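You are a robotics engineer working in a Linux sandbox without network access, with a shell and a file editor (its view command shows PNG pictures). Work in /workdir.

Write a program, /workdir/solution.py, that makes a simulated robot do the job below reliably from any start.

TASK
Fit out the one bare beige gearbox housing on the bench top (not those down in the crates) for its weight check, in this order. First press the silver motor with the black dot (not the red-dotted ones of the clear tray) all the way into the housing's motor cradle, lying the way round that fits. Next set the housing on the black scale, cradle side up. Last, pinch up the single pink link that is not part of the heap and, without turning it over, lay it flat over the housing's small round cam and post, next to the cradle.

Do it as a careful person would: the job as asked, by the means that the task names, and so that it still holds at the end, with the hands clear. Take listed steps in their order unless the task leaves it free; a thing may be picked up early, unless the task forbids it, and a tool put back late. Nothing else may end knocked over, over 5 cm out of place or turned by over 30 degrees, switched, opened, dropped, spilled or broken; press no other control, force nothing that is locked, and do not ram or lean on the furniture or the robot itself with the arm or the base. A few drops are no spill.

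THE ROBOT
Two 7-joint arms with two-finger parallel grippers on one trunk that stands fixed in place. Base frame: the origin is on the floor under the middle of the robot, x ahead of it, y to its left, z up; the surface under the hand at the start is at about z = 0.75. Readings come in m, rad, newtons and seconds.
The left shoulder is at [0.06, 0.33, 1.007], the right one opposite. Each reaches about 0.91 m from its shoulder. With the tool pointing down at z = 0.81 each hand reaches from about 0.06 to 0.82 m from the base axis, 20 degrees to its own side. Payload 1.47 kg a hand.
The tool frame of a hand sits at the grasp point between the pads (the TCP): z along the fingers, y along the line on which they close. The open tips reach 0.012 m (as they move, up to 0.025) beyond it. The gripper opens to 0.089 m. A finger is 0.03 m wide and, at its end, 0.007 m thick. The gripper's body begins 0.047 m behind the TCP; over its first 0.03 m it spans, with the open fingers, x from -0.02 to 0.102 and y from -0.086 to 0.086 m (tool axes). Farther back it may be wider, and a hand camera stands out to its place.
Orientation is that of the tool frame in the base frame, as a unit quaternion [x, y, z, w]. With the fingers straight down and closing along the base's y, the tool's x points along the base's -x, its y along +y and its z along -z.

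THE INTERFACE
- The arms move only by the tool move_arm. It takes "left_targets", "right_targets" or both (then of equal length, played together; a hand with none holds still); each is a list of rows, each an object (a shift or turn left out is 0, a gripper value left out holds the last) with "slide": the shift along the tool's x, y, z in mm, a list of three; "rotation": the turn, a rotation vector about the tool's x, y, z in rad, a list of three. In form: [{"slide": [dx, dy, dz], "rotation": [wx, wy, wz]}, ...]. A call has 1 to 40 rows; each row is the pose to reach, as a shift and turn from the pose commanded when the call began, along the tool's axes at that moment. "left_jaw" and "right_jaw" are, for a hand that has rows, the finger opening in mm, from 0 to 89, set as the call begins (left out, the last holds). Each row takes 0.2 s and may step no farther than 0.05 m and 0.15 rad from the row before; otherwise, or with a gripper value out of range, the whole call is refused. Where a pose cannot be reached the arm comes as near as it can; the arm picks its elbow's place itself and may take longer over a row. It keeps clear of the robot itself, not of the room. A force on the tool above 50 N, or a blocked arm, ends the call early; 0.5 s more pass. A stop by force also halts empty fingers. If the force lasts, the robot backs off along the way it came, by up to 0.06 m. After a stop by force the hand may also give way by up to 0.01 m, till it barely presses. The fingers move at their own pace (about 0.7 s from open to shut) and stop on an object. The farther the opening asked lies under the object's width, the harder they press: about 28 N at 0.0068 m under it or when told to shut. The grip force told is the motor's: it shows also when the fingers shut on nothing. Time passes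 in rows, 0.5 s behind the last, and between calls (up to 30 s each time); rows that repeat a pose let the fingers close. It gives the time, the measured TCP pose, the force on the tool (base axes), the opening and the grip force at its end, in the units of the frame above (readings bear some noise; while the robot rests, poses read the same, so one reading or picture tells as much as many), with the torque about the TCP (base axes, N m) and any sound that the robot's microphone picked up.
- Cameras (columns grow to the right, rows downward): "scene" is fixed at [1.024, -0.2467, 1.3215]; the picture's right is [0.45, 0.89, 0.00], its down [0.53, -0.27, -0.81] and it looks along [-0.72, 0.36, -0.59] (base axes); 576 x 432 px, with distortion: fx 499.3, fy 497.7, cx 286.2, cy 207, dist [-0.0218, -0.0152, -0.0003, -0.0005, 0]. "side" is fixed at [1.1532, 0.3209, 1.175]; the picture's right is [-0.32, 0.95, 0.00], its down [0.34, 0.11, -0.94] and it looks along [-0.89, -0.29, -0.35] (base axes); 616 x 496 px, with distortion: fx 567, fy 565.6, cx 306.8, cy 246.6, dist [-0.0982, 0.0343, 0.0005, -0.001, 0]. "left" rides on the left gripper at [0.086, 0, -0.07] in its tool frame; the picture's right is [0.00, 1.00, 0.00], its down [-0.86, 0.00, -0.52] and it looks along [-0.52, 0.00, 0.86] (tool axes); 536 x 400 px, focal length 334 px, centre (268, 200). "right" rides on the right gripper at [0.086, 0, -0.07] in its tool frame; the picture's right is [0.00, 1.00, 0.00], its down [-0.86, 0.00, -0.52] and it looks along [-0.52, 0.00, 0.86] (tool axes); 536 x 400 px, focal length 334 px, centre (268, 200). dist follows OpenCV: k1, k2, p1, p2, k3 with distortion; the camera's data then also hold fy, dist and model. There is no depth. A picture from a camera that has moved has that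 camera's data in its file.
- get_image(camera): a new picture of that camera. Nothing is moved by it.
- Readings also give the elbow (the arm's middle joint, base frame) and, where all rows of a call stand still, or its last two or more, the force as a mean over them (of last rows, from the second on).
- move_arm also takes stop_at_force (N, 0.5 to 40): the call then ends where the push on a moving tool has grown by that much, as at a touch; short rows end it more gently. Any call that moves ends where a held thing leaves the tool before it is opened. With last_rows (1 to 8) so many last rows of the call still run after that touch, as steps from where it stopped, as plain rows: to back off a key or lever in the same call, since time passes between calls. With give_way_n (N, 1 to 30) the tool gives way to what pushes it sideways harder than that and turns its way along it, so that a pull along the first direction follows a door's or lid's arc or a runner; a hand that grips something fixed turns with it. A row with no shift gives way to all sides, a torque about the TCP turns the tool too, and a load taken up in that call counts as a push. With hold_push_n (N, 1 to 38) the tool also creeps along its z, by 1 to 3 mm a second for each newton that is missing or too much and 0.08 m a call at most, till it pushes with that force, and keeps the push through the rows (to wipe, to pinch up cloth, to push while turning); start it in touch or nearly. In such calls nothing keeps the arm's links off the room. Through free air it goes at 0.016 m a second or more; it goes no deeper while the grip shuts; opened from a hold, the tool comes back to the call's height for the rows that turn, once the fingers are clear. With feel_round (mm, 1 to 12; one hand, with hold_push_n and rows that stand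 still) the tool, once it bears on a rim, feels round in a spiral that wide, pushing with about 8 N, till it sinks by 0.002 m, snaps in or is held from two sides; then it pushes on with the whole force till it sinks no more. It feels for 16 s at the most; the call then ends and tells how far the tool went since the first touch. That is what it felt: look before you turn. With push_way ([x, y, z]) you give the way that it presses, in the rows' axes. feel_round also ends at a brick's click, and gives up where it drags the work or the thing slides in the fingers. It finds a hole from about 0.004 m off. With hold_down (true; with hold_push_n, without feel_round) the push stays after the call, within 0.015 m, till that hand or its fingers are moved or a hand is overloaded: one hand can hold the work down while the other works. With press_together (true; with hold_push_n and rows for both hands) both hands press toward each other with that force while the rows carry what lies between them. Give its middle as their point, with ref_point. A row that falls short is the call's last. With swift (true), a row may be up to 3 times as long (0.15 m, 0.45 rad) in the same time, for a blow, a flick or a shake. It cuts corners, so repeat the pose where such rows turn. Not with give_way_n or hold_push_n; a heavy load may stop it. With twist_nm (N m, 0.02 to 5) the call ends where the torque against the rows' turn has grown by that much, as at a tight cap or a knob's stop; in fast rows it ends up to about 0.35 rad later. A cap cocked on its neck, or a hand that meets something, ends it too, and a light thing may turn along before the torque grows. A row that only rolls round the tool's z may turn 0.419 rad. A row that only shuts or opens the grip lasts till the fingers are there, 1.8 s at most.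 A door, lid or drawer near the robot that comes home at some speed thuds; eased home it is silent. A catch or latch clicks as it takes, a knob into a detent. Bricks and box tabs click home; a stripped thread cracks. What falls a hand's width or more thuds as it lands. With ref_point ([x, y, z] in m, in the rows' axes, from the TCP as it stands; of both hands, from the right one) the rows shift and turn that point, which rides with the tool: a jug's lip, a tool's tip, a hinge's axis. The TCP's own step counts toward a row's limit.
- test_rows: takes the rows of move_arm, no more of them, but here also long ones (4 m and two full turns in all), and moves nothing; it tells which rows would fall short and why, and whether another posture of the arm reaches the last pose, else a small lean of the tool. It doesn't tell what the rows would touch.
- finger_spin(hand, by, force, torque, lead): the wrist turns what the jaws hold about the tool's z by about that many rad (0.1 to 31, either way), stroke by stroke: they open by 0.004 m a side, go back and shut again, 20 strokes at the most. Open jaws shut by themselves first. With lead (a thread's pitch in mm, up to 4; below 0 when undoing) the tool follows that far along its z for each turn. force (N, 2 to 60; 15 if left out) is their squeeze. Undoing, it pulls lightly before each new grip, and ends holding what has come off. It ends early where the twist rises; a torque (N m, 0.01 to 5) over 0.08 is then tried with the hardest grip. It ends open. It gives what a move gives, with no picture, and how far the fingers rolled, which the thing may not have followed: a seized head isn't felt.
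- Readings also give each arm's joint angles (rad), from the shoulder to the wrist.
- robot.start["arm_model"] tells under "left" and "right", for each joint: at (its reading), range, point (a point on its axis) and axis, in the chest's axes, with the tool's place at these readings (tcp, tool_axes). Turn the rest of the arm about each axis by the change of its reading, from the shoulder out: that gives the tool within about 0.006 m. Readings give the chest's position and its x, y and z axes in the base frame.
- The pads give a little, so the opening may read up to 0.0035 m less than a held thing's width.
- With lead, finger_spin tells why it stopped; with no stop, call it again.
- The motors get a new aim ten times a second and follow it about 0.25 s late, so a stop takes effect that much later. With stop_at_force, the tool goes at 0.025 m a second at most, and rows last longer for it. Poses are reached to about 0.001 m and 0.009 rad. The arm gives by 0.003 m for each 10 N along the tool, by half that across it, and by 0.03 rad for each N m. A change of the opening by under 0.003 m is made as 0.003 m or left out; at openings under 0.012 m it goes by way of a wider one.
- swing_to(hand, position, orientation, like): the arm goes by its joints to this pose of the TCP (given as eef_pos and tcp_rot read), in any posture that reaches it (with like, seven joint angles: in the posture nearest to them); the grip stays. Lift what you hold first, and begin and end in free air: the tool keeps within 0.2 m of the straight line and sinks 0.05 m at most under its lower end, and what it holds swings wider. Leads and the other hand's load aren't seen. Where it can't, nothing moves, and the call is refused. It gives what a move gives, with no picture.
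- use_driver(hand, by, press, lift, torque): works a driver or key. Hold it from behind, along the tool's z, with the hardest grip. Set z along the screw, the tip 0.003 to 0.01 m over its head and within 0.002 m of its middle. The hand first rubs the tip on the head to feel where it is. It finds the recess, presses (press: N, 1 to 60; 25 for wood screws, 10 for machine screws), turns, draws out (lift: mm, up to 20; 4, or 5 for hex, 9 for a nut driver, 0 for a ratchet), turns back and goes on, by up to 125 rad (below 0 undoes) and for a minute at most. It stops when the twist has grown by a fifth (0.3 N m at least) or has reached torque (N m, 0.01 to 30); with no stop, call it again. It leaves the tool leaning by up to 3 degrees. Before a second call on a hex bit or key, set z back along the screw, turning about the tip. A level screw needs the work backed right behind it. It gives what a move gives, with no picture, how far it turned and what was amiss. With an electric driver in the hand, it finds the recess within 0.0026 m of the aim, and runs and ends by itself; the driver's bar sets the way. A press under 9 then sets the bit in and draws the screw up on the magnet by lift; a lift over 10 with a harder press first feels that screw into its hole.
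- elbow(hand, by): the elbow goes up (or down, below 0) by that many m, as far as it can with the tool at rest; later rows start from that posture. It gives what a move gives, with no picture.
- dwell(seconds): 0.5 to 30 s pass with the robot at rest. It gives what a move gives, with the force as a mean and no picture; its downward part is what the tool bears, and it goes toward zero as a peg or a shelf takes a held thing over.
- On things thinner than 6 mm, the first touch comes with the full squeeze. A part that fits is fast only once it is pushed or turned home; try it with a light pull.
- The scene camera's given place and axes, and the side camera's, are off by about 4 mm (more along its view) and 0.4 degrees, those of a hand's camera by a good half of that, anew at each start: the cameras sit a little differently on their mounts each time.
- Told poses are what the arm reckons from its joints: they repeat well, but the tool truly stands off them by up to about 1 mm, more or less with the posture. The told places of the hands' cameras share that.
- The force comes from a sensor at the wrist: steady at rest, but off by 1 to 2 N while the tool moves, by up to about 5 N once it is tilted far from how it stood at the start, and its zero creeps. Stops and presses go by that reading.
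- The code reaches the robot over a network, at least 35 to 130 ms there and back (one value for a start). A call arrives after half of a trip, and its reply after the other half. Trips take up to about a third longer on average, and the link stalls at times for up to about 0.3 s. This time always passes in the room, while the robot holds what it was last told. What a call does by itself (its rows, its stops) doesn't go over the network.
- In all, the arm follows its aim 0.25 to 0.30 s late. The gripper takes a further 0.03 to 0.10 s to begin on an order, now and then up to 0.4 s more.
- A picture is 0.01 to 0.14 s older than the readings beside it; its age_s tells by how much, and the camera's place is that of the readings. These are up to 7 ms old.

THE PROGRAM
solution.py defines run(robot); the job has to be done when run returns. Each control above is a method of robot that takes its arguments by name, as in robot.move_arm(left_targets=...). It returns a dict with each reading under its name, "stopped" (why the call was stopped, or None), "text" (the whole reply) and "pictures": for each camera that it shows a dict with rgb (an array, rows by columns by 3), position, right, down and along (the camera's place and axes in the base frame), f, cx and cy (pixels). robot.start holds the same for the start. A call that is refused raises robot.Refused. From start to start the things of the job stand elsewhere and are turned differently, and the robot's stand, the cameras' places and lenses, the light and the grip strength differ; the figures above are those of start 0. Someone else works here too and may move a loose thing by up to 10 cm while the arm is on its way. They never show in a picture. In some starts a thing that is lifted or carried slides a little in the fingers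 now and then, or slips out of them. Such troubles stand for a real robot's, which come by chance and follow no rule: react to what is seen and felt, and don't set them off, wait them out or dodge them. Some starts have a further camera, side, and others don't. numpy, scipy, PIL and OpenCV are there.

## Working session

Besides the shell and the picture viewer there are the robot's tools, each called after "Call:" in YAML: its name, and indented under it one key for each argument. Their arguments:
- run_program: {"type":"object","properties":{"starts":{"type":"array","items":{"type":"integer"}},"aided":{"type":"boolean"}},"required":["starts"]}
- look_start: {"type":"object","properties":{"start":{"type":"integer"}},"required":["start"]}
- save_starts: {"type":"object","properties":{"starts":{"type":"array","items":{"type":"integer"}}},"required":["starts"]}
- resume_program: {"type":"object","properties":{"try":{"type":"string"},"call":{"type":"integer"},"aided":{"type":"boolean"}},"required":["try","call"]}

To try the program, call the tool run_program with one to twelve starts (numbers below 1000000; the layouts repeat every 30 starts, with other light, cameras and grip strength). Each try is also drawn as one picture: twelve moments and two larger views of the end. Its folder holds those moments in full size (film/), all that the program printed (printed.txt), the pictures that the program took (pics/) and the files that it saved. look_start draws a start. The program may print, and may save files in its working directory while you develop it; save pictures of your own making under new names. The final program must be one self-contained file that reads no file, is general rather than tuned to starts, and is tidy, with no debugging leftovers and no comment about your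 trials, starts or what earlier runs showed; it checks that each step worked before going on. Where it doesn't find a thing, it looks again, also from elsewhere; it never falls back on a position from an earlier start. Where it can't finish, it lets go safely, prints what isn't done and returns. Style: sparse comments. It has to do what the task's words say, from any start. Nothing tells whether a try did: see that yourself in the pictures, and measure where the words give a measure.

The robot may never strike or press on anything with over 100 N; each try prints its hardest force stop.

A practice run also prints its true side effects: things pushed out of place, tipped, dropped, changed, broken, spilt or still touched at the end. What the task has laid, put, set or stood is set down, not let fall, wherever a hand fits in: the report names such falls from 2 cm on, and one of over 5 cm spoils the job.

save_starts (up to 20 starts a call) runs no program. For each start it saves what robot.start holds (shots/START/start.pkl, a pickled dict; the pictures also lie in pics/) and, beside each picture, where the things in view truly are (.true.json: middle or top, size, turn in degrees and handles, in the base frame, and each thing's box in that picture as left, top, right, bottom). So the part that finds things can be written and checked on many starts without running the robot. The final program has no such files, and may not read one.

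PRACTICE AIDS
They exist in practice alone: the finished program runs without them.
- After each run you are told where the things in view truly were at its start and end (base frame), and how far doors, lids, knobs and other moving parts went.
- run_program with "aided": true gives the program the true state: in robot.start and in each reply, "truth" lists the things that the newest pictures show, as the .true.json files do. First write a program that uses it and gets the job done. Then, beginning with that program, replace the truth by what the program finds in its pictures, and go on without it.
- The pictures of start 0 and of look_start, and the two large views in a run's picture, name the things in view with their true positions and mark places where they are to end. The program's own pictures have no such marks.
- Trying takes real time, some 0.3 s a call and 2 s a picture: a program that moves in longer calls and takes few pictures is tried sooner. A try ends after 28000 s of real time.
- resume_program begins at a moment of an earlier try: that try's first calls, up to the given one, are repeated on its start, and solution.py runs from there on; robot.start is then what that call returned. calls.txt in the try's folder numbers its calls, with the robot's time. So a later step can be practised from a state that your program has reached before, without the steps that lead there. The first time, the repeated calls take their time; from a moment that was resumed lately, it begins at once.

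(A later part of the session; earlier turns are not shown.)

```bash
cd /workdir/dev; cat q2_models.py q3_find.py
```

```text
# ---------------------------------------------------------------- the parts

def finger_model(opening):
    y, z = opening / 2, tip_reach(opening)
    rows = []
    for s in (-1, 1):
        rows += [line((16.2, s * (y + 2.8), z - 3.3), (16.2, s * (y + 6.2), z - 3.3), UP, pitch=0.3),
                 line((16.2, s * (y + 6.88), z - 4.3), (16.2, s * (y + 6.88), z - 14), (0, s, 0)),
                 line((11, s * (y - 0.03), z - 2.07), (-11, s * (y - 0.03), z - 2.07), (0, -s, 0), pitch=1.5),
                 line((-14.2, s * (y - 0.03), z - 8), (-14.2, s * (y - 0.03), z - 28), (0, -s, 0), pitch=1.5)]
        if opening < 50:
            rows.append(line((7.9, s * (y + 10), z - 12), (7.9, s * (y + 12.5), z - 12), UP, pitch=0.3))
    return Model(rows)


def slot(cx, cy, r, half=1.24, angle=0.869):
    dx, dy = half * np.cos(angle), half * np.sin(angle)

    def mask(x, y):
        k = np.clip(((x - cx) * dx + (y - cy) * dy) / half ** 2, -1, 1)
        return np.hypot(x - cx - k * dx, y - cy - k * dy) <= r
    return mask


# Housing: origin at its foot, y towards the cradle end. Link: x from the small ring to the oval one.
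# Motor: origin under its middle, y towards the end cap. Scale: under the pan, x towards the display.
HOUSING_HEIGHT = height_map([
    (box(-29.2, 22.6, -30, 60, 10), 13.5), (box(-27.8, 21.1, -30, 58.4, 8.6), 2), (box(-27.8, 21.1, -19, 23.7), 9.6),
    (box(-27.8, 21.1, -19, -6.6), 12.3), (box(-29.2, 22.6, -60.5, -18.7), 19.4), (box(-5.3, -4, 24, 54.2), 11.5),
    (disc(3.67, 38.93, 3.6), 19.55), (disc(15.64, 52, 2.5), 14.5), (disc(-24.2, -11.15, 2.3), 14.6),
    (disc(2.75, 15.45, 3.3), 13.8), (disc(2.75, 15.45, 1.9), 18), (disc(18.27, 15.5, 5.5), 14.2),
    (disc(18.27, 15.5, 4.1), 18), (disc(25.4, -38.4, 2.8), 14.8)])
HOUSING_OUTLINE = outline([
    x_edge(-29.24, -17, 49, 13.55, 1, pitch=2), x_edge(-28.97, -58, -21, 18.75, 1, pitch=2),
    x_edge(22.66, 24, 49, 13.55, -1, pitch=2), x_edge(22.66, -17, 8, 13.55, -1, pitch=2),
    y_edge(59.88, -18, 12, 13.55, -1, pitch=2), y_edge(-60.7, -27, 15, 18.75, 1, pitch=2),
    arc(-18.82, 49.46, 13.55, 10.42, -1, 90, 180, pitch=2), arc(12.24, 49.46, 13.55, 10.42, -1, 0, 90, pitch=2)], WARM)
HOUSING_MODEL = Model([
    HOUSING_OUTLINE, arc(18.27, 15.5, 14.23, 5.6, 1, channel=WARM, pitch=0.9),
    arc(17.28, 15.5, 18.29, 1.08, 1, pitch=0.4), arc(2.75, 15.45, 18.01, 0.75, 1, pitch=0.35),
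    arc(2.75, 15.45, 18.01, 1.9, -1), arc(3.67, 38.93, 19.56, 1.96, 1), arc(3.67, 38.93, 19.56, 3.6, -1),
    arc(15.63, 51.99, 14.48, 0.92, 1, pitch=0.5), arc(-24.17, -11.14, 14.67, 0.96, 1, pitch=0.5),
    arc(-20.24, 12.85, 9.57, 1.55, 1), arc(-26.59, -30.65, 19.39, 0.82, 1, pitch=0.5),
    x_edge(-27.82, -14, 48, 13.44, -1, pitch=2), x_edge(21.15, 25, 48, 13.44, 1, pitch=2),
    y_edge(58.39, -18, 12, 13.44, 1, pitch=2), x_edge(-19.89, 17.3, 22.5, 9.64, -1, pitch=0.7),
    x_edge(-12.64, 17.3, 22.5, 9.64, 1, pitch=0.7), y_edge(16.38, -19, -13.5, 9.64, -1, pitch=0.7),
    y_edge(23.66, 6, 14, 9.64, -1), y_edge(6.07, -7, 0.5, 9.64, -1), y_edge(1.66, -7, 0.5, 9.64, 1),
    x_edge(11.97, -39.5, -31, 19.16, -1), x_edge(14.05, -39.5, -31, 19.16, 1)], HOUSING_HEIGHT)

LINK_HEIGHT = height_map([
    (slot(5.2, -0.45, 7.1), 1.3), (box(-8, 0, -2.7, 1.8), 1.6), (slot(5.2, -0.45, 5.8), 1.95),
    (slot(5.2, -0.45, 4.75), 0), (disc(-10.3, -0.47, 3.7), 2.25), (disc(-10.3, -0.47, 2.35), 0),
    (disc(11.32, 6.9, 2.55), 2.5)], half=20, cell=0.1)
LINK_MODEL = Model([
    outline([arc(-10.34, -0.45, 2.69, 3.66, -1, 50, 310)], PINK, 0.08),
    outline([arc(-10.34, -0.45, 2.34, 2.16, 1)], PINK, 0.7),
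    outline([arc(6, 0.46, 2.12, 4.7, 1, -45, 145), arc(4.44, -1.4, 2.12, 4.7, 1, 135, 325)], PINK, 0.48),
    outline([arc(6, 0.46, 1.7, 7.12, -1, -48, 18), arc(6, 0.46, 1.7, 7.12, -1, 85, 148),
             arc(4.44, -1.4, 1.7, 7.12, -1, 205, 328)], PINK, -0.13),
    outline([arc(11.32, 6.99, 2.6, 2.66, -1, -40, 140, pitch=0.5)], PINK),
    outline([y_edge(1.7, -6, -3.5, 2.1, -1, pitch=0.6), y_edge(-2.5, -6, -3.5, 2.1, 1, pitch=0.6)], PINK),
    arc(11.32, 6.99, 2.97, 0.77, 1, pitch=0.5)], LINK_HEIGHT)

MOTOR_MODEL = Model([
    arc(0, 7.38, 15, 2.78, 1, 125, 415, pitch=0.45), y_edge(-6.95, -3.3, 3.3, 15, -1, pitch=0.8),
    y_edge(-6.03, -3.3, 3.3, 15, 1, pitch=0.8), y_edge(-8.68, -5.5, 5.5, 15, 1, signed=False, pitch=1.5),
    *[rows for s in (-1, 1) for rows in (
        x_edge(3.89 * s, -6.6, -6.4, 15, s), y_edge(10.2, 2.5 * s, 6 * s, 14.9, -1, pitch=0.8),
        x_edge(6.69 * s, -8, 9, 15, -s, signed=False, pitch=1.3), y_edge(11.7, 4 * s, 4.8 * s, 15.2, 1, channel=WARM),
        x_edge(3.41 * s, 12.2, 14.6, 15.2, s, channel=WARM, pitch=0.55),
        x_edge(5.4 * s, 12.2, 14.6, 15.2, -s, channel=WARM, pitch=0.55))]])

SCALE_MODEL = Model([
    outline([x_edge(-92, -62, 62, 15.3, 1, pitch=5), x_edge(128.2, -62, 62, 15.3, -1, pitch=5),
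             y_edge(-85, -70, 106, 15.3, 1, pitch=5), y_edge(85, -70, 106, 15.3, -1, pitch=5),
             *[arc(x, y, 15.3, 20.6, -1, a, a + 90, pitch=5) for x, y, a in
               ((107.6, 64.4, 0), (-71.4, 64.4, 90), (-71.4, -64.4, 180), (107.6, -64.4, 270))]], DARK, 3),
    x_edge(91.9, -28, 28, 18, 1, pitch=3), x_edge(116.5, -28, 28, 18, -1, pitch=3),
    y_edge(-30.3, 95, 114, 18, 1, pitch=3), y_edge(30.3, 95, 114, 18, -1, pitch=3)])


# ---------------------------------------------------------------- finding things

ZONE = np.array([(215.0, -430.0), (700.0, 560.0)])
SCALE_BODY, SCALE_PANEL = (-92, 128, -85, 85), (70, 128, -85, 85)


def morph(mask, operation, size):
    kernel = cv2.getStructuringElement(cv2.MORPH_ELLIPSE, (size | 1, size | 1))
    return cv2.morphologyEx(mask.astype(np.uint8), operation, kernel)


def tints(view):
    r, g, b = np.moveaxis(cv2.GaussianBlur(view.rgb, (0, 0), 0.6), -1, 0)
    return (r - b) / (r + 10), (r - g) / (r + 10)


def pink(view):
    warm, red = tints(view)
    return morph((red > 0.2) & (red > 0.8 * warm) & (warm < 0.66), cv2.MORPH_CLOSE, 3) > 0


def dark(view):
    luma = view.channels[LUMA]
    return morph(luma < 0.55 * np.percentile(luma, 80), cv2.MORPH_OPEN, 5) > 0


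def sweep(view, model, z, cell, turns, count):
    """Rough (x, y, yaw) at which the model's edges, taken as lying at level z, best match the picture."""
    seen = view.ground(view.size * np.array([(0, 0), (0, 1), (1, 0), (1, 1)]), z)[:, :2]
    radius = np.hypot(*model.rows[:, :2].T).max()
    low, high = np.maximum(seen.min(0), ZONE[0] - radius), np.minimum(seen.max(0), ZONE[1] + radius)
    if np.any(high - low < 40):
        return []
    grid = np.stack(np.meshgrid(*[np.arange(a, b, cell) for a, b in zip(low, high)], z), -1)[:, :, 0]
    pixels = view.project(grid)
    hidden = morph(view.covered(view.fingers, pixels), cv2.MORPH_DILATE, 3) > 0
    blur = 0.5 * cell * view.f / (view.camera[2, 3] - z)
    level = view.sample(cv2.GaussianBlur(view.channels[LUMA], (0, 0), 4 * blur), pixels) + 25
    rows = model.rows[model.rows[:, 10] > 0]
    slopes = {}
    for channel in np.unique(rows[:, 9]).astype(int):
        image = view.sample(cv2.GaussianBlur(view.channels[channel], (0, 0), blur), pixels)
        slope = np.array(np.gradient(image))[::-1] / level
        slopes[channel] = slope * ~hidden / np.maximum(np.hypot(*slope), 0.08)
    half = int(radius / cell) + 2
    yaws = np.arange(turns) * 2 * np.pi / turns
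    scores = np.zeros((turns, *hidden.shape), np.float32)
    for score, yaw in zip(scores, yaws):
        turn = flat(0, 0, 0, yaw)
        cols, lines, _ = (np.round(apply(turn, rows[:, :3]) / cell).astype(int) + half).T
        normals = apply(turn, rows[:, 6:9])
        for channel, slope in slopes.items():
            for axis in (0, 1):
                kernel = np.zeros((2 * half + 1,) * 2, np.float32)
                np.add.at(kernel, (lines, cols), normals[:, axis] * (rows[:, 9] == channel))
                score += cv2.filter2D(slope[axis], -1, kernel, borderType=cv2.BORDER_CONSTANT)
    best = scores.max(0)
    peaks = np.argwhere(best >= cv2.dilate(best, np.ones((5, 5), np.uint8)))
    peaks = peaks[np.argsort(-best[tuple(peaks.T)])[:count]]
    return [(*grid[i, j, :2], yaws[scores[:, i, j].argmax()]) for i, j in peaks]


LYING = (5, 5, 1.5, 0.002, 0.002, 0.3)
ASKEW = (8, 8, 4, 0.3, 0.3, 0.3)
WIDE, NARROW = (10, 6, 4, 2.5, 1.5, 1.5), (5, 3, 2, 1.5, 1.5)


class Part:
    """A kind of loose part: how it is recognised and how it is held."""
    may_lean, thin, rough = True, False, False

    def solids(self, pose):
        return [apply(pose, corners_of(*block)) for block in self.blocks]

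    def fit(self, view, start, slack=LYING, reaches=WIDE, others=()):
        """Pose near start and whether the picture bears it out; others are solids in the way."""
        mask = view.fingers | view.hull_mask(others)
        pose, share = fit_pose([(view, self.model, mask)], start, slack, reaches)
        shown = 1 - view.covered(mask, view.project(apply(pose, self.model.rows[:, :3]))).mean()
        return pose, share if shown > self.least_shown else 0.0

    def leaning(self, view, pose, share, others=()):
        """The given fit of the part lying flat, or one of it lying askew where that is clearly better."""
        if self.may_lean and share <= self.sure:
            askew, better = self.fit(view, pose, ASKEW, WIDE + NARROW, others)
            if better > max(share + 0.15, self.sure + 0.03) and leans(askew) and tilt_of(askew) < 0.9:
                return askew, better
        return pose, share

    def spot(self, view, levels):
        """The part's pose wherever it lies in the picture, on one of the levels, or None."""
        found = [self.fit(view, flat(x, y, z, yaw), reaches=NARROW) for z in levels
                 for x, y, yaw in sweep(view, self.model, z + self.top, self.cell, self.turns, self.tries)]
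        found = sorted((entry for entry in found if self.genuine(view, entry[0])), key=lambda entry: -entry[1])
        log("spot", self.name, np.array([s for p, s in found]))
        for entry in found[:4]:
            pose, share = self.leaning(view, *entry)
            if share > self.sure and self.genuine(view, pose):
                return pose
        return None

    def genuine(self, view, pose):
        return True


class Housing(Part):
    name, model = "housing", HOUSING_MODEL
    blocks = [(-29.3, 28.3, -60.7, 60, 0, 19.6)]
    top, cell, turns, tries = 15.0, 2.0, 120, 5
    least_shown, fair, sure = 0.3, 0.5, 0.62
    width, gape, radius, clearance = 52.0, 68.0, 72.0, 10.0
    play, slip, depth_doubt = (8, 8, 8, 0.2, 0.2, 0.3), 8.0, 1.5
    crown, drag = (-3, -5, 13), 8
    grip = flat(-3.3, -7, 3 + tip_reach(52), np.pi / 2) @ DOWN


class Motor(Part):
    name, model = "motor", MOTOR_MODEL
    blocks = [(-10, 10, -9.2, 15.5, 0, 15), (-4, 4, -18.5, 18.5, 3.5, 11.5)]
    top, cell, turns, tries = 15.0, 0.9, 30, 20
    least_shown, fair, sure = 0.6, 0.6, 0.7
    width, gape, radius, clearance = 36.4, 48.0, 36.0, 5.0
    play, slip, depth_doubt = (3, 3, 0.03, 0.002, 0.002, 0.2), 0.8, 1.0
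    seat_play = (0.15, 0.15, 3, 0.1, 0.1, 0.03)
    grip = flat(0, 0, 5.5 + tip_reach(37), 0) @ DOWN
    crown, drag, dot = (0, 2, 15), 4, (0, 7.38, 15)
    pinches = [(0, 0, 0, 36.4), (0, -4, np.pi / 2, 20), (0, 8, np.pi / 2, 20)]
    seat, key = flat(-16.3, 35.72, 1.9, 0), (0, 3, 0)
    rim, window, doubt = 9.4, (1.0, 0.17), (0.2, 0.12)

    def genuine(self, view, pose):
        """Its dot is black."""
        r, g, b = view.sample(view.rgb, view.project(apply(pose, self.dot))[None, None])[0, 0]
        return r - g < 0.2 * r + 6


class TumbledMotor(Motor):
    """The motor lying on any other side than its own."""
    rough = True

    def spot(self, view, levels):
        """Rough pose about the picture's middle, by the dark cap, the bluish can and the toothed pinion."""
        luma = np.log(view.channels[LUMA].clip(5))
        tint = view.rgb @ np.float32((-1, 0.5, 0.5)) / np.exp(luma)
        images = (luma, tint, np.abs(luma - cv2.GaussianBlur(luma, (0, 0), 2)) * (tint > -0.14))
        grid = np.stack(np.meshgrid(*[np.arange(-90.0, 90)] * 2, 12), -1)[:, :, 0]

        def patch(image, x, y, width, length):
            return np.roll(cv2.blur(image, (width, length)), (-y, -x), (0, 1))

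        found = []
        for yaw in np.radians(np.arange(0, 360, 5)):
            points = apply(flat(*view.ground(view.centre, TABLE), yaw), grid)
            pixels = view.project(points)
            light, blue, rough = (view.sample(image, pixels) for image in images)
            cap = np.maximum(patch(light, -4, 13, 5, 3), patch(light, 4, 13, 5, 3))
            signs = [(patch(light, 0, 6, 13, 5) - cap) / 0.5,
                     np.maximum(patch(light, 0, 20, 13, 3) - cap, -patch(blue, 0, 20, 13, 3)) / 0.4,
                     np.minimum(patch(blue, 0, 5, 13, 7), patch(blue, 0, -3, 13, 7)) / 0.04,
                     patch(rough, 0, -14, 3, 7) / 0.17]
            hidden = patch(view.covered(view.fingers, pixels).astype(np.float32), 0, 0, 15, 37) > 0.1
            score = np.prod(np.tanh(np.maximum(signs, 0)), 0) * ~hidden * (np.abs(patch(blue, 0, 13, 13, 3)) < 0.12)
            found.append((score.max(), *points.reshape(-1, 3)[score.argmax(), :2], yaw))
        found = np.array(found)
        best = found[found[:, 0].argmax()]
        log("RES tumbled", best)
        if best[0] < 0.1:
            return None
        offsets = np.c_[found[:, 1:3] - best[1:3], wrap(found[:, 3] - best[3])]
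        weights = found[:, 0] ** 2 * np.all(np.abs(offsets) < (8, 8, 0.5), 1)
        x, y, yaw = best[1:] + np.average(offsets, 0, weights)
        return flat(x, y, TABLE, yaw)


class Link(Part):
    name, model, thin = "link", LINK_MODEL, True
    blocks = [(-14.2, 0, -4.4, 3.4, 0, 2.7), (-3, 14, -8.7, 9.6, 0, 2.7)]
    top, cell, turns, tries = 1.5, 0.9, 36, 6
    least_shown, fair, sure = 0.6, 0.55, 0.71
    width, gape, radius, clearance = 29.2, 36.0, 32.0, 5.0
    play, slip, depth_doubt = (3, 3, 0.01, 0.002, 0.002, 0.2), 0.8, 0.01
    seat_play = (3, 3, 0.02, 0.01, 0.01, 0.2)
    grip = flat(1.79, -0.75, tip_reach(35), 0.329 + np.pi / 2) @ DOWN
    crown, drag = (1, 0, 2.3), 3
    pinches = [(1.79, -0.75, 1.9, 29.2), (5.2, -0.45, 0.87, 14.2), (5.2, -0.45, 0, 16.1)]
    seat, key = flat(13.2, 15.98, 14.5, 0), (-10.3, -0.47, 0)
    rim, window, doubt = 3.55, (0.28, 0.28), (0.2, 0.28)

    def genuine(self, view, pose):
        """It lies apart from the heap."""
        points = view.ground(np.argwhere(pink(view))[:, ::-1], pose[2, 3])
        away = np.linalg.norm(points - pose[:3, 3], axis=1)
        return np.sum((away > 19) & (away < 40)) < 1.5 * np.sum(away < 19)


class OverturnedLink(Link):
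    model, may_lean, fair = LINK_MODEL.mirrored(), False, 0.35
    blocks = [(-14.2, 14, -9.6, 8.7, 0, 2.7)]
    grip = flat(1.79, 0.75, tip_reach(35), np.pi / 2 - 0.329) @ DOWN


class ProppedLink(Link):
    """The link standing against something, too steeply for its outline to be made out."""
    rough, crown, pinches = True, (0, 0, 2.3), [(0, 0, np.pi / 2, 28), (0, 0, 0, 12)]

    def spot(self, view, levels):
        """Middle and long axis of the link-sized pink patch that is nearest to the picture's middle."""
        count, labels = cv2.connectedComponents(morph(pink(view), cv2.MORPH_CLOSE, 7))
        found = []
        for label in range(1, count):
            points = view.ground(np.argwhere(labels == label)[:, ::-1], PAN)
            middle, sides, angle = cv2.minAreaRect(np.float32(points[:, :2]))
            if 14 < max(sides) < 34 and len(points) > 60:
                found.append(flat(*middle, TABLE, np.radians(angle + 90 * (sides[1] > sides[0]))))
        return min(found, default=None, key=lambda pose: spacing(pose, view.camera))


class Scale(Part):
    name, model = "scale", SCALE_MODEL
    top, cell, turns, tries = 15.3, 3.0, 120, 3
    least_shown, sure, may_lean = 0.85, 0.6, False

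    def genuine(self, view, pose):
        """Its display is paler than its other end."""
        lines = [[(x, y, PAN - TABLE) for y in range(-27, 28, 9)] for x in (114, -78)]
        display, other_end = np.median(view.sample(view.channels[LUMA], view.project(apply(pose, lines))), 1)
        return display > 2 * other_end


HOUSING, MOTOR, LINK, SCALE = Housing(), Motor(), Link(), Scale()
TUMBLED, OVERTURNED, PROPPED = TumbledMotor(), OverturnedLink(), ProppedLink()
WAYS_TO_LIE = {"housing": [HOUSING], "motor": [MOTOR, TUMBLED], "link": [OVERTURNED, LINK, PROPPED]}
```

```bash
cd /workdir/dev; cat q4_hand.py
```

```text
# ---------------------------------------------------------------- the bench and the hands

class Trouble(Exception):
    """A step went wrong; the job looks again and goes on from what it sees."""


class Shifted(Trouble):
    """The held part has moved in the fingers."""


class Bench:
    """Height map of the bench top, so that parts can be carried low and set down on a free spot."""
    CELL, CLUTTER, LEDGE = 4.0, 30.0, 22.0

    def __init__(self):
        spans = [np.arange(a, b, self.CELL) for a, b in ZONE.T]
        self.points = np.stack(np.meshgrid(*spans, TABLE, indexing="ij"), -1)[:, :, 0]
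        self.clutter = np.full(self.points.shape[:2], self.CLUTTER, np.float32)
        self.red = np.zeros_like(self.clutter, bool)
        self.scale = None
        self.parts = {}

    def note(self, view):
        """Coloured and dark patches count as things of the clutter's height, thin pink ones as low."""
        top, thin = view.rgb.max(-1), pink(view)
        taken = morph((top - view.rgb.min(-1) > 0.2 * top) | dark(view), cv2.MORPH_OPEN, 5) > 0
        red = morph(tints(view)[1] > 0.33, cv2.MORPH_OPEN, 9) > 0
        pixels = view.project(self.points)
        seen = ~view.covered(view.fingers, pixels)
        height = np.maximum(self.CLUTTER * view.covered(taken & ~thin, pixels), 3 * view.covered(thin, pixels))
        self.clutter[seen], self.red[seen] = height[seen], view.covered(red, pixels)[seen]

    def within(self, pose, block, margin=0.0, points=None):
        x, y, _ = np.moveaxis(apply(inv(levelled(pose)), self.points if points is None else points), -1, 0)
        return (x > block[0] - margin) & (x < block[1] + margin) & (y > block[2] - margin) & (y < block[3] + margin)

    def level_at(self, pose):
        return PAN if self.scale is not None and self.within(self.scale, SCALE_BODY, 0, pose[:3, 3]) else TABLE

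    def on_housing(self, pose):
        return self.within(self.parts[HOUSING], HOUSING.blocks[0], 0, pose[:3, 3])

    def floor(self, pose, block):
        """The highest level of the table, the scale and the housing under a rectangle about pose."""
        housing = self.parts[HOUSING]
        points = apply(pose, np.mgrid[block[0]:block[1]:34j, block[2]:block[3]:17j, :1].reshape(3, -1).T)
        on_top = HOUSING_HEIGHT(*apply(inv(housing), points)[:, :2].T).max()
        level = PAN if self.within(self.scale, SCALE_BODY, 1, points).any() else TABLE
        return max(level, housing[2, 3] + on_top) if on_top else level

    def forget(self, part):
        """Take the part off the map; gives the pose that it had there, if any."""
        pose = self.parts.pop(part, None)
        if pose is not None:
            self.clutter[self.within(pose, part.blocks[0], 20)] = 0
        return pose

    def heights(self, without, clutter=True):
        """Height over the table of each cell, were the given part not there."""
        height = self.clutter * clutter
        for part, pose in self.parts.items():
            height[self.within(pose, part.blocks[0], 18)] = 0
        if self.scale is not None:
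            height[self.within(self.scale, SCALE_BODY, 18)] = 0
            height[self.within(self.scale, SCALE_BODY)] = PAN - TABLE
            height[self.within(self.scale, SCALE_PANEL)] = self.LEDGE
        height[self.red] = self.CLUTTER * clutter
        for part, pose in self.parts.items():
            for block in part.blocks if part is not without else ():
                cells = self.within(pose, block, 2)
                height[cells] = np.maximum(height[cells], pose[2, 3] - TABLE + block[5])
        return height

    def around(self, radius):
        return cv2.getStructuringElement(cv2.MORPH_ELLIPSE, (2 * round(radius / self.CELL) + 1,) * 2)

    def hems_in(self, part):
        """Whether the scale or another part stands where the fingers have to go."""
        pose, reach = self.parts[part], part.gape / 2 + 7
        fingers = self.within(pose @ part.grip, (-15, 15, -reach, reach), 2)
        return self.heights(part, clutter=False)[fingers].max(initial=0) > self.level_at(pose) - TABLE + 5

    def route(self, start, goal, hand):
        """Points from start to above goal that skim the bench, by a detour where that keeps them lower."""
        highest = cv2.dilate(self.heights(hand.part), self.around(hand.part.radius))
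        corners = self.points[::5, ::5].reshape(-1, 3)
        detours = sum(np.linalg.norm((corners - end)[:, :2], axis=1) for end in (start, goal))
        fit = (detours < np.linalg.norm(goal - start) + 100) & hand.reaches(corners) & (corners[:, 0] > 280)
        routes = []
        for corner in [(start + goal) / 2, *corners[fit]]:
            points = np.vstack([np.linspace(a, b, int(np.linalg.norm((b - a)[:2]) / 4) + 2)
                                for a, b in ((start, corner), (corner, goal))])
            cells = np.clip(np.round((points[:, :2] - ZONE[0]) / self.CELL), 0, np.subtract(highest.shape, 1))
            rise = highest[tuple(cells.T.astype(int))]
            points[:, 2] = TABLE + hand.part.clearance + maximum_filter1d(rise, 3)
            routes.append((np.linalg.norm(np.diff(points[:, :2], axis=0), axis=1) @ (1 + (rise[1:] / 16) ** 2), points))
        return np.vstack([start, min(routes, key=lambda entry: entry[0])[1]])

    def free_spot(self, near, part, hands, top=PAN, room=0):
        """The nearest place with room for the part, on the table or the scale, that all of hands reach."""
        height = self.heights(part)
        level = TABLE + cv2.dilate(height, self.around(max(room, part.radius - 4)))
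        free = (level == TABLE + cv2.erode(height, self.around(0.6 * part.radius))) & np.isin(level, (TABLE, top))
        for hand in hands:
            free &= hand.reaches(self.points) & (self.points[..., 0] > 300)
        if not free.any():
            raise Trouble("no room to set the %s down" % part.name)
        spots = np.c_[self.points[free][:, :2], level[free]]
        return flat(*spots[np.linalg.norm(spots - near[:3, 3], axis=1).argmin()], yaw_of(near))


class Hand:
    SAFE = 875.0

    def __init__(self, robot, side):
        self.robot, self.side = robot, side
        self.sign = 1 if side == "left" else -1
        self.shoulder = np.array([60.0, 330.0 * self.sign])
        self.correction = None
        self.part = self.held = None
        self.read(robot.start)

    def read(self, reply):
        self.pose = frame(1000 * np.asarray(reply[self.side + "_eef_pos"]),
                          Rotation.from_quat(reply[self.side + "_tcp_rot"]).as_rotvec())
        self.opening = 1000 * reply[self.side + "_opening"]
        self.squeeze = reply[self.side + "_grip_force"]
        self.push = reply[self.side + "_wrist_force"][2]
        self.wrist = self.sign * reply[self.side + "_joint angles"][6]
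        self.stopped = reply.get("stopped")

    def run(self, changes, jaw=None, **options):
        """Go through poses given relative to the tool."""
        options[self.side + "_targets"] = [{"slide": c[:3, 3].round(2).tolist(), "rotation": rotvec_of(c).round(4).tolist()}
                                           for c in changes]
        if jaw is not None:
            options[self.side + "_jaw"] = float(jaw)
        self.read(self.robot.move_arm(**options))
        log("step", self.side, self.pose[:3, 3].round(1), round(np.degrees(yaw_of(self.pose))), "jaw", jaw, round(self.opening, 1), self.squeeze, self.push, (self.stopped or "")[:90])

    def step(self, change, pace=40.0, rest=0, **options):
        slide, turn = change[:3, 3], rotvec_of(change)
        count = int(np.clip(np.ceil(max(np.linalg.norm(slide) / pace, np.linalg.norm(turn) / 0.13)), 1, 40 - rest))
        self.run([frame(slide * k / count, turn * k / count) for k in range(1, count + 1)] + [change] * rest, **options)

    def move(self, target, **options):
        self.step(inv(self.pose) @ target, **options)

    def lift(self, z, **options):
        self.step(frame(z * self.pose[2, :3]), **options)

    def jaws(self, opening):
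        self.step(np.eye(4), jaw=opening, rest=3)

    def touch(self, depth, force=2.0):
        """Go down by depth at most; tells whether something was met."""
        self.lift(-depth, pace=1.5, stop_at_force=force)
        return self.stopped is not None

    def reaches(self, points):
        return (np.linalg.norm(points[..., :2] - self.shoulder, axis=-1) < 670) & (self.sign * points[..., 1] > -200)

    def bearing(self, pose):
        return np.arctan2(*(pose[:2, 3] - self.shoulder)[::-1])

    def twist(self, pose):
        """The wrist's turn at pose; it can't go through half a turn."""
        return wrap(yaw_of(pose) - self.bearing(pose))

    def easiest(self, pose):
        """The tool pose itself or turned by half a turn, whichever twists the wrist less."""
        return min(pose, pose @ flat(0, 0, 0, np.pi), key=lambda option: abs(self.twist(option)))

    def turn_to(self, target):
        """The turn about the vertical that leads to target the way round that the wrist allows."""
        now = self.wrist + wrap(self.twist(self.pose) - self.wrist)
        return self.twist(target) - now + wrap(self.bearing(target) - self.bearing(self.pose))

    def go(self, target, jaw=None, exact=True):
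        """Take the empty hand to target, over the top of everything on the bench."""
        if spacing(self.pose, target) > 25 or abs(self.turn_to(target)) > 0.5:
            if self.pose[2, 3] < self.SAFE - 5:
                self.lift(self.SAFE - self.pose[2, 3])
            above = raised(target, max(0, self.SAFE - target[2, 3]))
            for _ in range(3):
                turn = self.turn_to(above)
                if abs(turn) < 2.6:
                    break
                part = 2.2 / abs(turn)
                self.move(frame(part * (above - self.pose)[:3, 3]) @ self.pose
                          @ frame(rotvec=part * turn * self.pose[2, :3]))
            if above[2, 3] > target[2, 3]:
                self.move(above, jaw=jaw)
        for _ in range(2):
            self.move(target, jaw=jaw, rest=2)
            miss = inv(self.pose) @ target
            if not exact or np.linalg.norm(miss[:3, 3]) < 4 and np.linalg.norm(rotvec_of(miss)) < 0.04:
                return
        raise Trouble("the %s arm fell short of a pose" % self.side)

    def park(self):
        home = pointing_down(330, 430 * self.sign, 950, 0)
        if spacing(self.pose, home) > 25:
            self.go(home, exact=False)

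    def look(self):
        picture = self.robot.get_image(camera=self.side)["pictures"][self.side]
        keep(self, picture) #DBG
        return View(picture, self.opening, np.eye(4) if self.correction is None else self.correction)

    def calibrate(self):
        """Find how the camera sits on its mount from where it sees the fingers, against the pale bench."""
        for x, y in ((380, 250), (340, 180), (420, 320)):
            self.go(pointing_down(x, y * self.sign, 825, -self.sign * np.pi / 2))
            sights = []
            for opening in (89, 20):
                self.jaws(opening)
                view = self.look()
                view.camera = MOUNT
                sights.append((view, finger_model(self.opening), np.zeros_like(view.fingers)))
            tool, share = fit_pose(sights, np.eye(4), [1.5] * 3 + [0.004] * 3, (12, 6, 3, 1.5, 1.5))
            log("RES calibrated", self.side, six(tool), share)
            if share > 0.85:
                break
        self.correction = inv(MOUNT) @ inv(tool) @ MOUNT if share > 0.5 else np.eye(4)

    def check_hold(self, view):
        """Pose of the held part. Raises if it has gone or has shifted."""
        part = self.part
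        expected = view.tool @ self.held
        pose, share = part.fit(view, expected, part.play, (6, 4, 2.5, 1.5, 1.5))
        slip = inv(expected) @ pose
        log("hold", six(slip), share)
        if self.squeeze < 5 or self.opening < part.width - 2.5:
            raise Trouble("the %s left the fingers" % part.name)
        if share < part.fair or np.linalg.norm(slip[:3, 3]) > part.slip or np.linalg.norm(rotvec_of(slip)) > part.slip / 15:
            raise Shifted("the %s shifted in the fingers" % part.name)
        return pose
```

```bash
cd /workdir/dev; cat q5_job.py
```

```text
# ---------------------------------------------------------------- the job

class Belief:
    """Where a narrow opening may lie about its expected place, given the places that didn't enter it."""

    def __init__(self, part):
        self.places = np.stack(np.meshgrid(*[np.arange(-1.2, 1.21, 0.1)] * 2), -1).reshape(-1, 2)
        self.window = np.array(part.window)
        self.weights = (1 + np.sum((self.places / part.doubt) ** 2, 1) / 4) ** -3

    def enters(self, offsets):
        return np.exp(-0.7 * np.sum((offsets / self.window) ** 2, -1) ** 1.5)

    def rule_out(self, place):
        self.weights *= 1 - 0.85 * self.enters(self.places - place)

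    def aim(self):
        return self.places[(self.enters(self.places[:, None] - self.places) @ self.weights).argmax()]


class Job:
    LOOKOUTS = [(400, 150, 340), (400, -80, 340), (400, 330, 340), (540, 60, 340), (540, -200, 340),
                *[(x, y, 240) for x in (330, 450, 570) for y in (-220, -60, 100, 260, 400) if (x, y) != (570, 400)]]

    def __init__(self, robot):
        self.hands = [Hand(robot, "left"), Hand(robot, "right")]
        self.bench = Bench()
        self.undone = list(STEPS)
        self.motor_in, self.presses = False, 0
        self.astray = None

    def hand_for(self, *poses):
        """The nearest hand that reaches all of poses, or None."""
        able = [hand for hand in self.hands if all(hand.reaches(pose[:3, 3]) for pose in poses)]
        return min(able, default=None, key=lambda hand: max(np.hypot(*(p[:2, 3] - hand.shoulder)) for p in poses))

    def call_on(self, pose, hand=None):
        """Make a hand ready to work at pose, with the other one out of the way."""
        hand = hand or self.hand_for(pose) or self.hands[pose[1, 3] < 0]
        for other in self.hands:
            if other is not hand:
                other.park()
        if hand.correction is None:
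            hand.calibrate()
        return hand

    def survey(self, x, y, height):
        hand = self.call_on(flat(x, y, TABLE, 0))
        hand.go(overhead(x, y, height), jaw=89, exact=False)
        view = hand.look()
        self.bench.note(view)
        return view

    def lookouts(self, near, heights=(320,)):
        if near is None:
            return self.LOOKOUTS
        x, y = np.clip(near[:2, 3], (320, -300), (640, 420))
        return [(x - 15, y, height) for height in heights] + sorted(
            self.LOOKOUTS, key=lambda spot: np.hypot(spot[0] - x, spot[1] - y) - spot[2])

    def search(self, part, astray=False):
        """Look for the part from above, beginning where it was last seen. Gives the way in which it lies."""
        near = self.bench.forget(part)
        loose = astray and part is not HOUSING
        levels = [TABLE, PAN] + ([self.bench.parts[HOUSING][2, 3] + 12] if loose else [])
        for spot in self.lookouts(near, (220, 320) if astray else (320,)):
            view = self.survey(*spot)
            for kind in WAYS_TO_LIE[part.name] if astray else [part]:
                pose = kind.spot(view, levels)
                if pose is None or kind.rough and spacing(pose, near) > 80:
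                    continue
                level = self.bench.level_at(pose)
                if kind.rough:
                    pose = levelled(pose, level)
                elif not leans(pose) and not (loose and self.bench.on_housing(pose)):
                    x, y, _ = view.ground(view.project(apply(pose, (0, 0, kind.top))), level + kind.top)
                    pose = flat(x, y, level, yaw_of(pose))
                self.bench.parts[kind] = pose
                log("RES found", type(kind).__name__, six(pose), np.degrees(tilt_of(pose)))
                return kind
        raise LookupError("the %s is nowhere to be seen" % part.name)

    def search_scale(self):
        near = flat(600, -120, TABLE, 0) if self.bench.scale is None else self.bench.scale
        for spot in self.lookouts(near @ frame((40, 0, 0))):
            scale = SCALE.spot(self.survey(*spot), [TABLE])
            if scale is not None:
                self.bench.scale = levelled(scale, TABLE)
                log("RES scale", six(scale))
                return
        raise LookupError("the scale is nowhere to be seen")

    def in_the_way(self, part, pose):
        """Solids of the parts that sit on the housing and hide some of it."""
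        if part is not HOUSING:
            return []
        return [s for other, step in ((MOTOR, PRESS), (LINK, LAY)) if step not in self.undone
                for s in other.solids(pose @ other.seat)]

    def follow(self, view, part, pose, others=()):
        """The part's pose, by a picture taken near where it was; None if it isn't there."""
        level = self.bench.level_at(pose)
        start = pose if leans(pose) else levelled(pose, level)
        others = [*others, *self.in_the_way(part, pose)]
        pose, share = part.leaning(view, *part.fit(view, start, others=others), others)
        log("follow", part.name, six(pose), share)
        return pose if share > part.fair else part.spot(view, [level])

    def approach(self, part, goal=None):
        """Bring a hand, open, over the part, from the side that also suits goal. Gives hand, grip and view."""
        pose = self.bench.parts.get(part)
        for _ in range(6):
            pose = self.bench.parts[self.search(part)] if pose is None else pose
            stops = [pose] if goal is None or self.hand_for(pose, goal) is None else [pose, goal]
            hand = self.call_on(pose, self.hand_for(*stops))
            grip = min((part.grip, part.grip @ flat(0, 0, 0, np.pi)),
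                       key=lambda grip: max(abs(hand.twist(stop @ grip)) for stop in stops))
            hand.go((pose if leans(pose) else levelled(pose)) @ frame(27 * UP) @ grip, jaw=part.gape)
            view = hand.look()
            aimed, pose = pose, self.follow(view, part, pose)
            if pose is not None:
                self.bench.forget(part)
                self.bench.parts[part] = pose
                if spacing(pose, aimed) < 6 and abs(wrap(yaw_of(pose) - yaw_of(aimed))) < 0.15:
                    return hand, grip, view
        raise Trouble("the %s doesn't stay in sight" % part.name)

    def pick(self, part, goal):
        hand, grip, view = self.approach(part, goal)
        pose = self.bench.parts[part]
        if leans(pose) and part is not HOUSING:
            self.astray = part
            raise Trouble("the %s lies askew" % part.name)
        target = pose @ frame((2.5 if part.thin else 16 * tilt_of(pose)) * UP) @ grip
        hand.step(inv(view.tool) @ target, pace=10, stop_at_force=4)
        if hand.stopped and hand.pose[2, 3] > target[2, 3] + 1.5:
            hand.step(frame(-20 * UP), pace=10)
            self.slide(part)
            raise Trouble("the fingers met something beside the %s" % part.name)
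        if part.thin:
            # The finger tips have to bear on the surface, or they ride over the thin link.
            hand.touch(8)
            hand.lift(-1.5)
        hand.jaws(part.width - 9)
        hand.part, hand.held = part, inv(grip)
        view = hand.look()
        start = pose if leans(pose) else levelled(view.tool @ hand.held)
        if part.thin:
            start[2, 3] = apply(view.tool, (0, 0, tip_reach(hand.opening) + 0.3))[2]
        slack = ASKEW if leans(pose) else (5, 5, part.depth_doubt, 0.002, 0.002, 0.3)
        pose, share = part.fit(view, start, slack, others=self.in_the_way(part, start))
        log("RES picked", part.name, hand.opening, hand.squeeze, six(inv(start) @ pose), share)
        if hand.squeeze < 5 or abs(hand.opening - part.width) > 2.5 or share < part.fair:
            hand.part, self.astray = None, part
            hand.jaws(part.gape)
            raise Trouble("the %s wasn't gripped well" % part.name)
        hand.held = inv(view.tool) @ pose
        self.bench.forget(part)
        if leans(pose):
            hand.lift(PAN + 2 - pose[2, 3], pace=5)
            hand.move(levelled(pose, PAN + part.clearance) @ inv(hand.held), pace=5)
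        return hand

    def carry(self, hand, goal, watch=True):
        """Take the held part slowly and low to above goal, looking at it on the way."""
        part, start = hand.part, hand.pose @ hand.held
        points = self.bench.route(start[:3, 3], goal[:3, 3], hand)
        run = np.r_[0, np.cumsum(np.linalg.norm(np.diff(points[:, :2], axis=0), axis=1))]
        yaws = yaw_of(start) + hand.turn_to(goal @ inv(hand.held)) * run / max(run[-1], 1e-6)
        path = np.c_[points, yaws]
        length = np.r_[0, np.cumsum(np.linalg.norm(np.diff(path, axis=0) * (1, 1, 1, 100), axis=1))]
        marks = np.linspace(0, length[-1], int(length[-1] / 8) + 2)[1:]
        path = np.stack([np.interp(marks, length, column) for column in path.T], -1)
        for leg in np.array_split(path, len(path) // 16 + 1):
            hand.run([inv(hand.pose) @ flat(*point) @ inv(hand.held) for point in [*leg, leg[-1]]])
            stopped = hand.stopped
            if watch or stopped:
                pose = hand.check_hold(hand.look())
                if part is HOUSING:
                    hand.held = inv(hand.pose) @ pose
            if stopped:
                raise Trouble("the arm was stopped while it carried the %s" % part.name)

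    def set_down(self, hand, goal, watch=False):
        part = hand.part
        self.carry(hand, goal, watch)
        drop = (hand.pose @ hand.held)[2, 3] - goal[2, 3]
        hand.touch(drop + 12)
        hand.jaws(part.gape)
        hand.part = None
        self.bench.parts[part] = goal
        hand.lift(27, pace=10)

    def bring(self, part, goal):
        """Pick the part up with a hand that reaches goal; the other hand brings it nearer if need be."""
        hand = self.pick(part, goal)
        if not hand.reaches(goal[:3, 3]):
            self.set_down(hand, self.bench.free_spot(hand.pose @ hand.held, part, self.hands))
            hand = self.pick(part, goal)
        return hand

    def slide(self, part):
        """Draw a part that the fingers can't get round to a free spot, with their tips on top of it."""
        pose, self.astray = self.bench.parts[part], part
        hand, level = self.call_on(pose), self.bench.level_at(pose)
        goal = self.bench.free_spot(pose, part, [hand], top=level)
        way = 1.3 * (goal - pose)[:3, 3] * (1, 1, 0)
        if np.linalg.norm(way) < 4:
            way = 9 * levelled(pose)[:3, 1]
        for ahead in range(4, 22, 2):
            tips = pointing_down(*(apply(pose, part.crown) + ahead * unit(way)), np.arctan2(way[1], way[0]))
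            if part is HOUSING or self.bench.floor(tips, (-16.5, 16.5, -8, 8)) < level + part.crown[2] - 1:
                break
        self.bench.forget(part)
        self.bench.parts[part] = goal
        hand.go(raised(hand.easiest(tips), tip_reach(0) + 30), jaw=0)
        log("RES slide", part.name, six(pose), way, ahead)
        if hand.touch(30 + tips[2, 3] - level):
            hand.step(frame(way @ hand.pose[:3, :3]), pace=4, hold_push_n=part.drag)
        hand.lift(27, pace=10)

    def take_off(self, part, attempt):
        """Pinch a part that has come to lie on the housing where the fingers get lowest, and set it down."""
        pose = self.bench.parts[part]
        hand = self.call_on(pose)
        options = []
        for x, y, heading, width in part.pinches:
            tips = hand.easiest(pointing_down(*apply(pose, (x, y, part.top / 2)), yaw_of(pose) + heading))
            floor = max(self.bench.floor(tips, (-16, 16, side * width / 2, side * (width / 2 + 12))) for side in (-1, 1))
            options.append((max(floor + 0.5, tips[2, 3] - 5), tips, width))
        z, tips, width = sorted(options, key=lambda option: option[0])[attempt % len(options)]
        log("RES take off", part.name, six(inv(self.bench.parts[HOUSING]) @ pose), np.array([o[0] for o in options]), width)
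        tips[2, 3] = z + tip_reach(width) + 25
        hand.go(tips, jaw=width + 9)
        hand.touch(25)
        hand.jaws(width - 9)
        log("RES pinched", hand.opening, hand.squeeze, hand.pose[2, 3] - tip_reach(width) - z)
        if hand.squeeze > 5:
            hand.part, hand.held = part, inv(hand.pose) @ levelled(self.bench.forget(part), z - part.top)
            hand.lift(10, pace=3)
            self.set_down(hand, self.bench.free_spot(pose, part, [hand]))
        else:
            hand.jaws(width + 9)
            hand.lift(25, pace=10)

    def roll_motor(self):
        """Roll a tumbled motor on towards its underside: pinch it by its ends, tilt the tool and let go."""
        pose = self.bench.parts[TUMBLED]
        spot = self.bench.free_spot(flat(440, pose[1, 3] / 4, TABLE, 0), TUMBLED, self.hands, top=TABLE, room=56)
        hand = self.call_on(pose, self.hand_for(pose, spot))
        bite = frame((-6, 0, tip_reach(MOTOR.width) - 3))
        hand.go(hand.easiest(pointing_down(*pose[:2, 3], TABLE + 30.5, yaw_of(pose))) @ inv(bite), jaw=MOTOR.gape + 4)
        if hand.touch(22, force=4):
            hand.lift(20, pace=10)
            self.slide(TUMBLED)
            return
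        hand.jaws(MOTOR.width - 9)
        log("RES roll", hand.opening, hand.squeeze, six(spot))
        if hand.squeeze > 5:
            hand.part, hand.held = TUMBLED, inv(hand.pose) @ self.bench.forget(TUMBLED)
            upright = pointing_down(*spot[:2, 3], TABLE + 17, hand.bearing(spot))
            self.carry(hand, levelled(upright @ inv(bite) @ hand.held, TABLE), watch=False)
            hand.run([inv(hand.pose) @ upright @ frame(rotvec=(0, tilt, 0)) @ inv(bite) for tilt in np.linspace(0, 1.2, 16)])
            hand.touch(12)
            hand.part, self.bench.parts[TUMBLED] = None, spot
        hand.jaws(MOTOR.gape)
        hand.lift(40, pace=10)

    def tip_link_back(self):
        """Let a link that has landed on its back tip over the scale's low edge, which rights it again."""
        edge = self.bench.scale @ flat(SCALE_BODY[0] - 1.5, 0, PAN - TABLE, -np.pi / 2)
        self.set_down(self.bring(OVERTURNED, edge), edge)

    def recover(self, part):
        """Get a part that has slipped away to where it can be gripped again."""
        for attempt in range(10):
            self.astray = part = self.search(part, astray=True)
            pose = self.bench.parts[part]
            if part is not HOUSING and self.bench.on_housing(pose):
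                if part in (MOTOR, LINK) and self.sits_right(part):
                    self.bench.forget(part)
                    return
                self.take_off(part, attempt)
            elif leans(pose) and part is HOUSING:
                return
            elif part is PROPPED or leans(pose) or self.bench.hems_in(part):
                self.slide(part)
            elif part is TUMBLED:
                self.roll_motor()
            elif part is OVERTURNED:
                self.tip_link_back()
            else:
                return
        raise LookupError("the %s can't be got at" % part.name)

    def sits_right(self, part):
        if spacing(self.bench.parts[part], self.bench.parts[HOUSING] @ part.seat) > 6:
            return False
        self.inspect()
        return self.motor_in if part is MOTOR else LAY not in self.undone

    def insert(self, hand):
        """Lower the held part into its seat, steering by sight and trying again where it catches."""
        part, key = hand.part, np.array(hand.part.key)
        housing = self.bench.parts[HOUSING]
        belief, depth_errors = Belief(part), []
        aim, steered, idle = belief.aim(), 0, hand.push
        for _ in range(120):
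            view = hand.look()
            pose = hand.check_hold(view)
            housing = self.follow(view, HOUSING, housing, part.solids(pose))
            if housing is None:
                raise Trouble("the housing has been moved")
            self.bench.parts[HOUSING] = housing
            seat = housing @ part.seat
            offset = apply(inv(seat) @ pose, key) - key
            # Errors of depth lie along the line of sight; they show when the part catches on the rim.
            ray = apply(inv(seat), view.camera[:3, 3]) - key - offset
            caught = hand.push > idle + 1.2 and abs(offset[2] - part.rim) < 1.5
            if caught:
                depth_errors.append(offset[2] - part.rim)
            offset -= ray / ray[2] * np.median([0.0] + 2 * depth_errors)
            miss = np.r_[aim - offset[:2], 0]
            turn = wrap(yaw_of(seat) - yaw_of(pose))
            log("RES ins", offset, "aim", aim, "turn", np.degrees(turn), "push", hand.push - idle, "CAUGHT" if caught else "")
            if offset[2] < part.rim - 1.5:
                return
            if caught:
                belief.rule_out(offset[:2] - ray[:2] / ray[2] * (offset[2] - part.rim))
                aim, steered = belief.aim(), 0
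                hand.lift(1 + round((hand.push - idle) / 2.5))
            elif hand.push > idle + 3:
                raise Trouble("something is in the way of the %s" % part.name)
            elif np.linalg.norm(miss) > 3 or offset[2] > part.rim + 3:
                height = part.rim + 1.3 if np.linalg.norm(miss) < 3 else offset[2]
                if np.linalg.norm(miss) > 15:
                    self.carry(hand, seat)
                else:
                    hand.step(inv(view.tool) @ seat @ frame((*aim, height)) @ inv(inv(view.tool) @ pose), pace=5)
            elif steered < 5 and offset[2] > part.rim + 0.25 and (np.linalg.norm(miss[:2] / part.window) > 0.55 or abs(turn) > 0.022):
                self.steer(hand, view.tool, apply(pose, key), seat[:3, :3] @ miss, turn)
                steered += 1
            else:
                hand.lift(-1)
        raise Trouble("the %s doesn't go in" % part.name)

    @staticmethod
    def steer(hand, tool, point, shift, turn):
        """Move point by shift. The arm moves in steps of 1 mm, so less than that is done by leaning the tool."""
        lever = point[2] - tool[2, 3]
        lean = -lever * tool[:3, 2] * (1, 1, 0)
        if np.linalg.norm(shift + lean) > 1.0 or abs(turn) > 0.022:
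            upright = pointing_down(*tool[:3, 3], yaw_of(tool))
            about = point - lean
            hand.step(inv(tool) @ frame(point + shift) @ flat(0, 0, 0, turn) @ frame(-about) @ upright)
        else:
            hand.step(frame(rotvec=tool[:3, :3].T @ np.cross(UP, shift) / lever))

    def seated(self, view, part, housing):
        """The part's pose relative to its seat, or None if it isn't seen there."""
        seat = housing @ part.seat
        pose, share = part.fit(view, seat, part.seat_play, (6, 4, 2.5, 1.5, 1.5))
        log("RES seated?", part.name, six(inv(seat) @ pose), share)
        return inv(seat) @ pose if share > part.fair else None

    def inspect(self):
        """Look at the housing from close by and note which steps are still to do."""
        _, _, view = self.approach(HOUSING)
        housing = self.bench.parts[HOUSING]
        motor, link = (self.seated(view, part, housing) for part in (MOTOR, LINK))
        self.motor_in = motor is not None and np.hypot(*motor[:2, 3]) < 1.2 and tilt_of(motor) < 0.2
        done = {PRESS: self.motor_in and self.presses > 0 and motor[2, 3] < (0.6 if self.presses < 3 else 1.2),
                WEIGH: spacing(housing, self.bench.scale) < 20 and not leans(housing),
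                LAY: link is not None and np.hypot(*link[:2, 3]) < 2 and abs(yaw_of(link)) < 0.12}
        self.undone = [step for step in STEPS if not done[step]]
        log("RES inspect", six(housing), done.values())

    def fit_motor(self):
        if not self.motor_in:
            self.presses = 0
            hand = self.bring(MOTOR, self.bench.parts[HOUSING] @ MOTOR.seat)
            self.carry(hand, self.bench.parts[HOUSING] @ MOTOR.seat)
            self.insert(hand)
            hand.touch(3)
            hand.jaws(MOTOR.width + 5.5)
            hand.part = None
            hand.lift(20, pace=10)
            return
        housing = self.bench.parts[HOUSING]
        hand = self.call_on(housing)
        # Nearly shut, the fingers stand across the motor's top, clear of the boss beside it.
        tips = hand.easiest(housing @ MOTOR.seat @ flat(-2, (3, -1, 7)[self.presses % 3], 25 + tip_reach(8), 0) @ DOWN)
        hand.go(raised(tips, 5), jaw=8)
        view = hand.look()
        seen = self.follow(view, HOUSING, housing, MOTOR.solids(housing @ MOTOR.seat))
        if seen is None or spacing(seen, housing) > 3 or abs(wrap(yaw_of(seen) - yaw_of(housing))) > 0.05:
            raise Trouble("the housing has been moved")
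        hand.step(inv(view.tool) @ seen @ inv(housing) @ tips)
        hand.touch(14)
        hand.step(np.eye(4), rest=5, hold_push_n=32 if self.presses == 0 else 37)
        self.presses += 1
        hand.lift(30, pace=10)

    def weigh(self):
        self.search_scale()
        goal = self.bench.scale @ flat(0, 0, PAN - TABLE, np.pi)
        self.set_down(self.bring(HOUSING, goal), goal, watch=True)

    def lay_link(self):
        hand = self.bring(LINK, self.bench.parts[HOUSING] @ LINK.seat)
        self.carry(hand, self.bench.parts[HOUSING] @ LINK.seat)
        self.insert(hand)
        hand.touch(5)
        hand.jaws(LINK.width + 5)
        hand.part = None
        hand.lift(20, pace=10)

    def let_go(self):
        """After trouble: set down whatever is still held and get the fingers clear."""
        for hand in self.hands:
            part = hand.part
            if part is not None:
                pose = hand.pose @ hand.held
                try:
                    if hand.squeeze > 5:
                        self.set_down(hand, self.bench.free_spot(pose, part, [hand]))
                except Trouble:
                    pose = hand.pose @ hand.held
                    if hand.squeeze > 5:
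                        hand.touch(50)
                        hand.jaws(part.gape)
                if hand.part is not None:
                    hand.part = None
                    self.bench.parts[part] = levelled(pose, self.bench.level_at(pose))
                    self.astray = part
            if hand.pose[2, 3] < 820:
                hand.lift(30, pace=10)

    def work(self):
        self.search_scale()
        actions = {PRESS: self.fit_motor, WEIGH: self.weigh, LAY: self.lay_link}
        troubles = []
        for _ in range(30):
            try:
                if self.astray is not None:
                    self.recover(self.astray)
                    self.astray = None
                self.inspect()
                if not self.undone:
                    return
                actions[self.undone[0]]()
            except Trouble as trouble:
                troubles.append(str(trouble))
                log("RES TROUBLE", trouble)
                if troubles.count(str(trouble)) > 5:
                    raise
                print("Trying again:", trouble)
                self.let_go()


def run(robot):
    job = Job(robot)
    try:
        job.work()
    except (LookupError, Trouble, robot.Refused) as error:
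        print("Giving up:", error)
        job.let_go()
    for hand in job.hands:
        if hand.pose[2, 3] < hand.SAFE:
            hand.lift(hand.SAFE + 40 - hand.pose[2, 3])
    for step in job.undone:
        print("Not done:", step)
```

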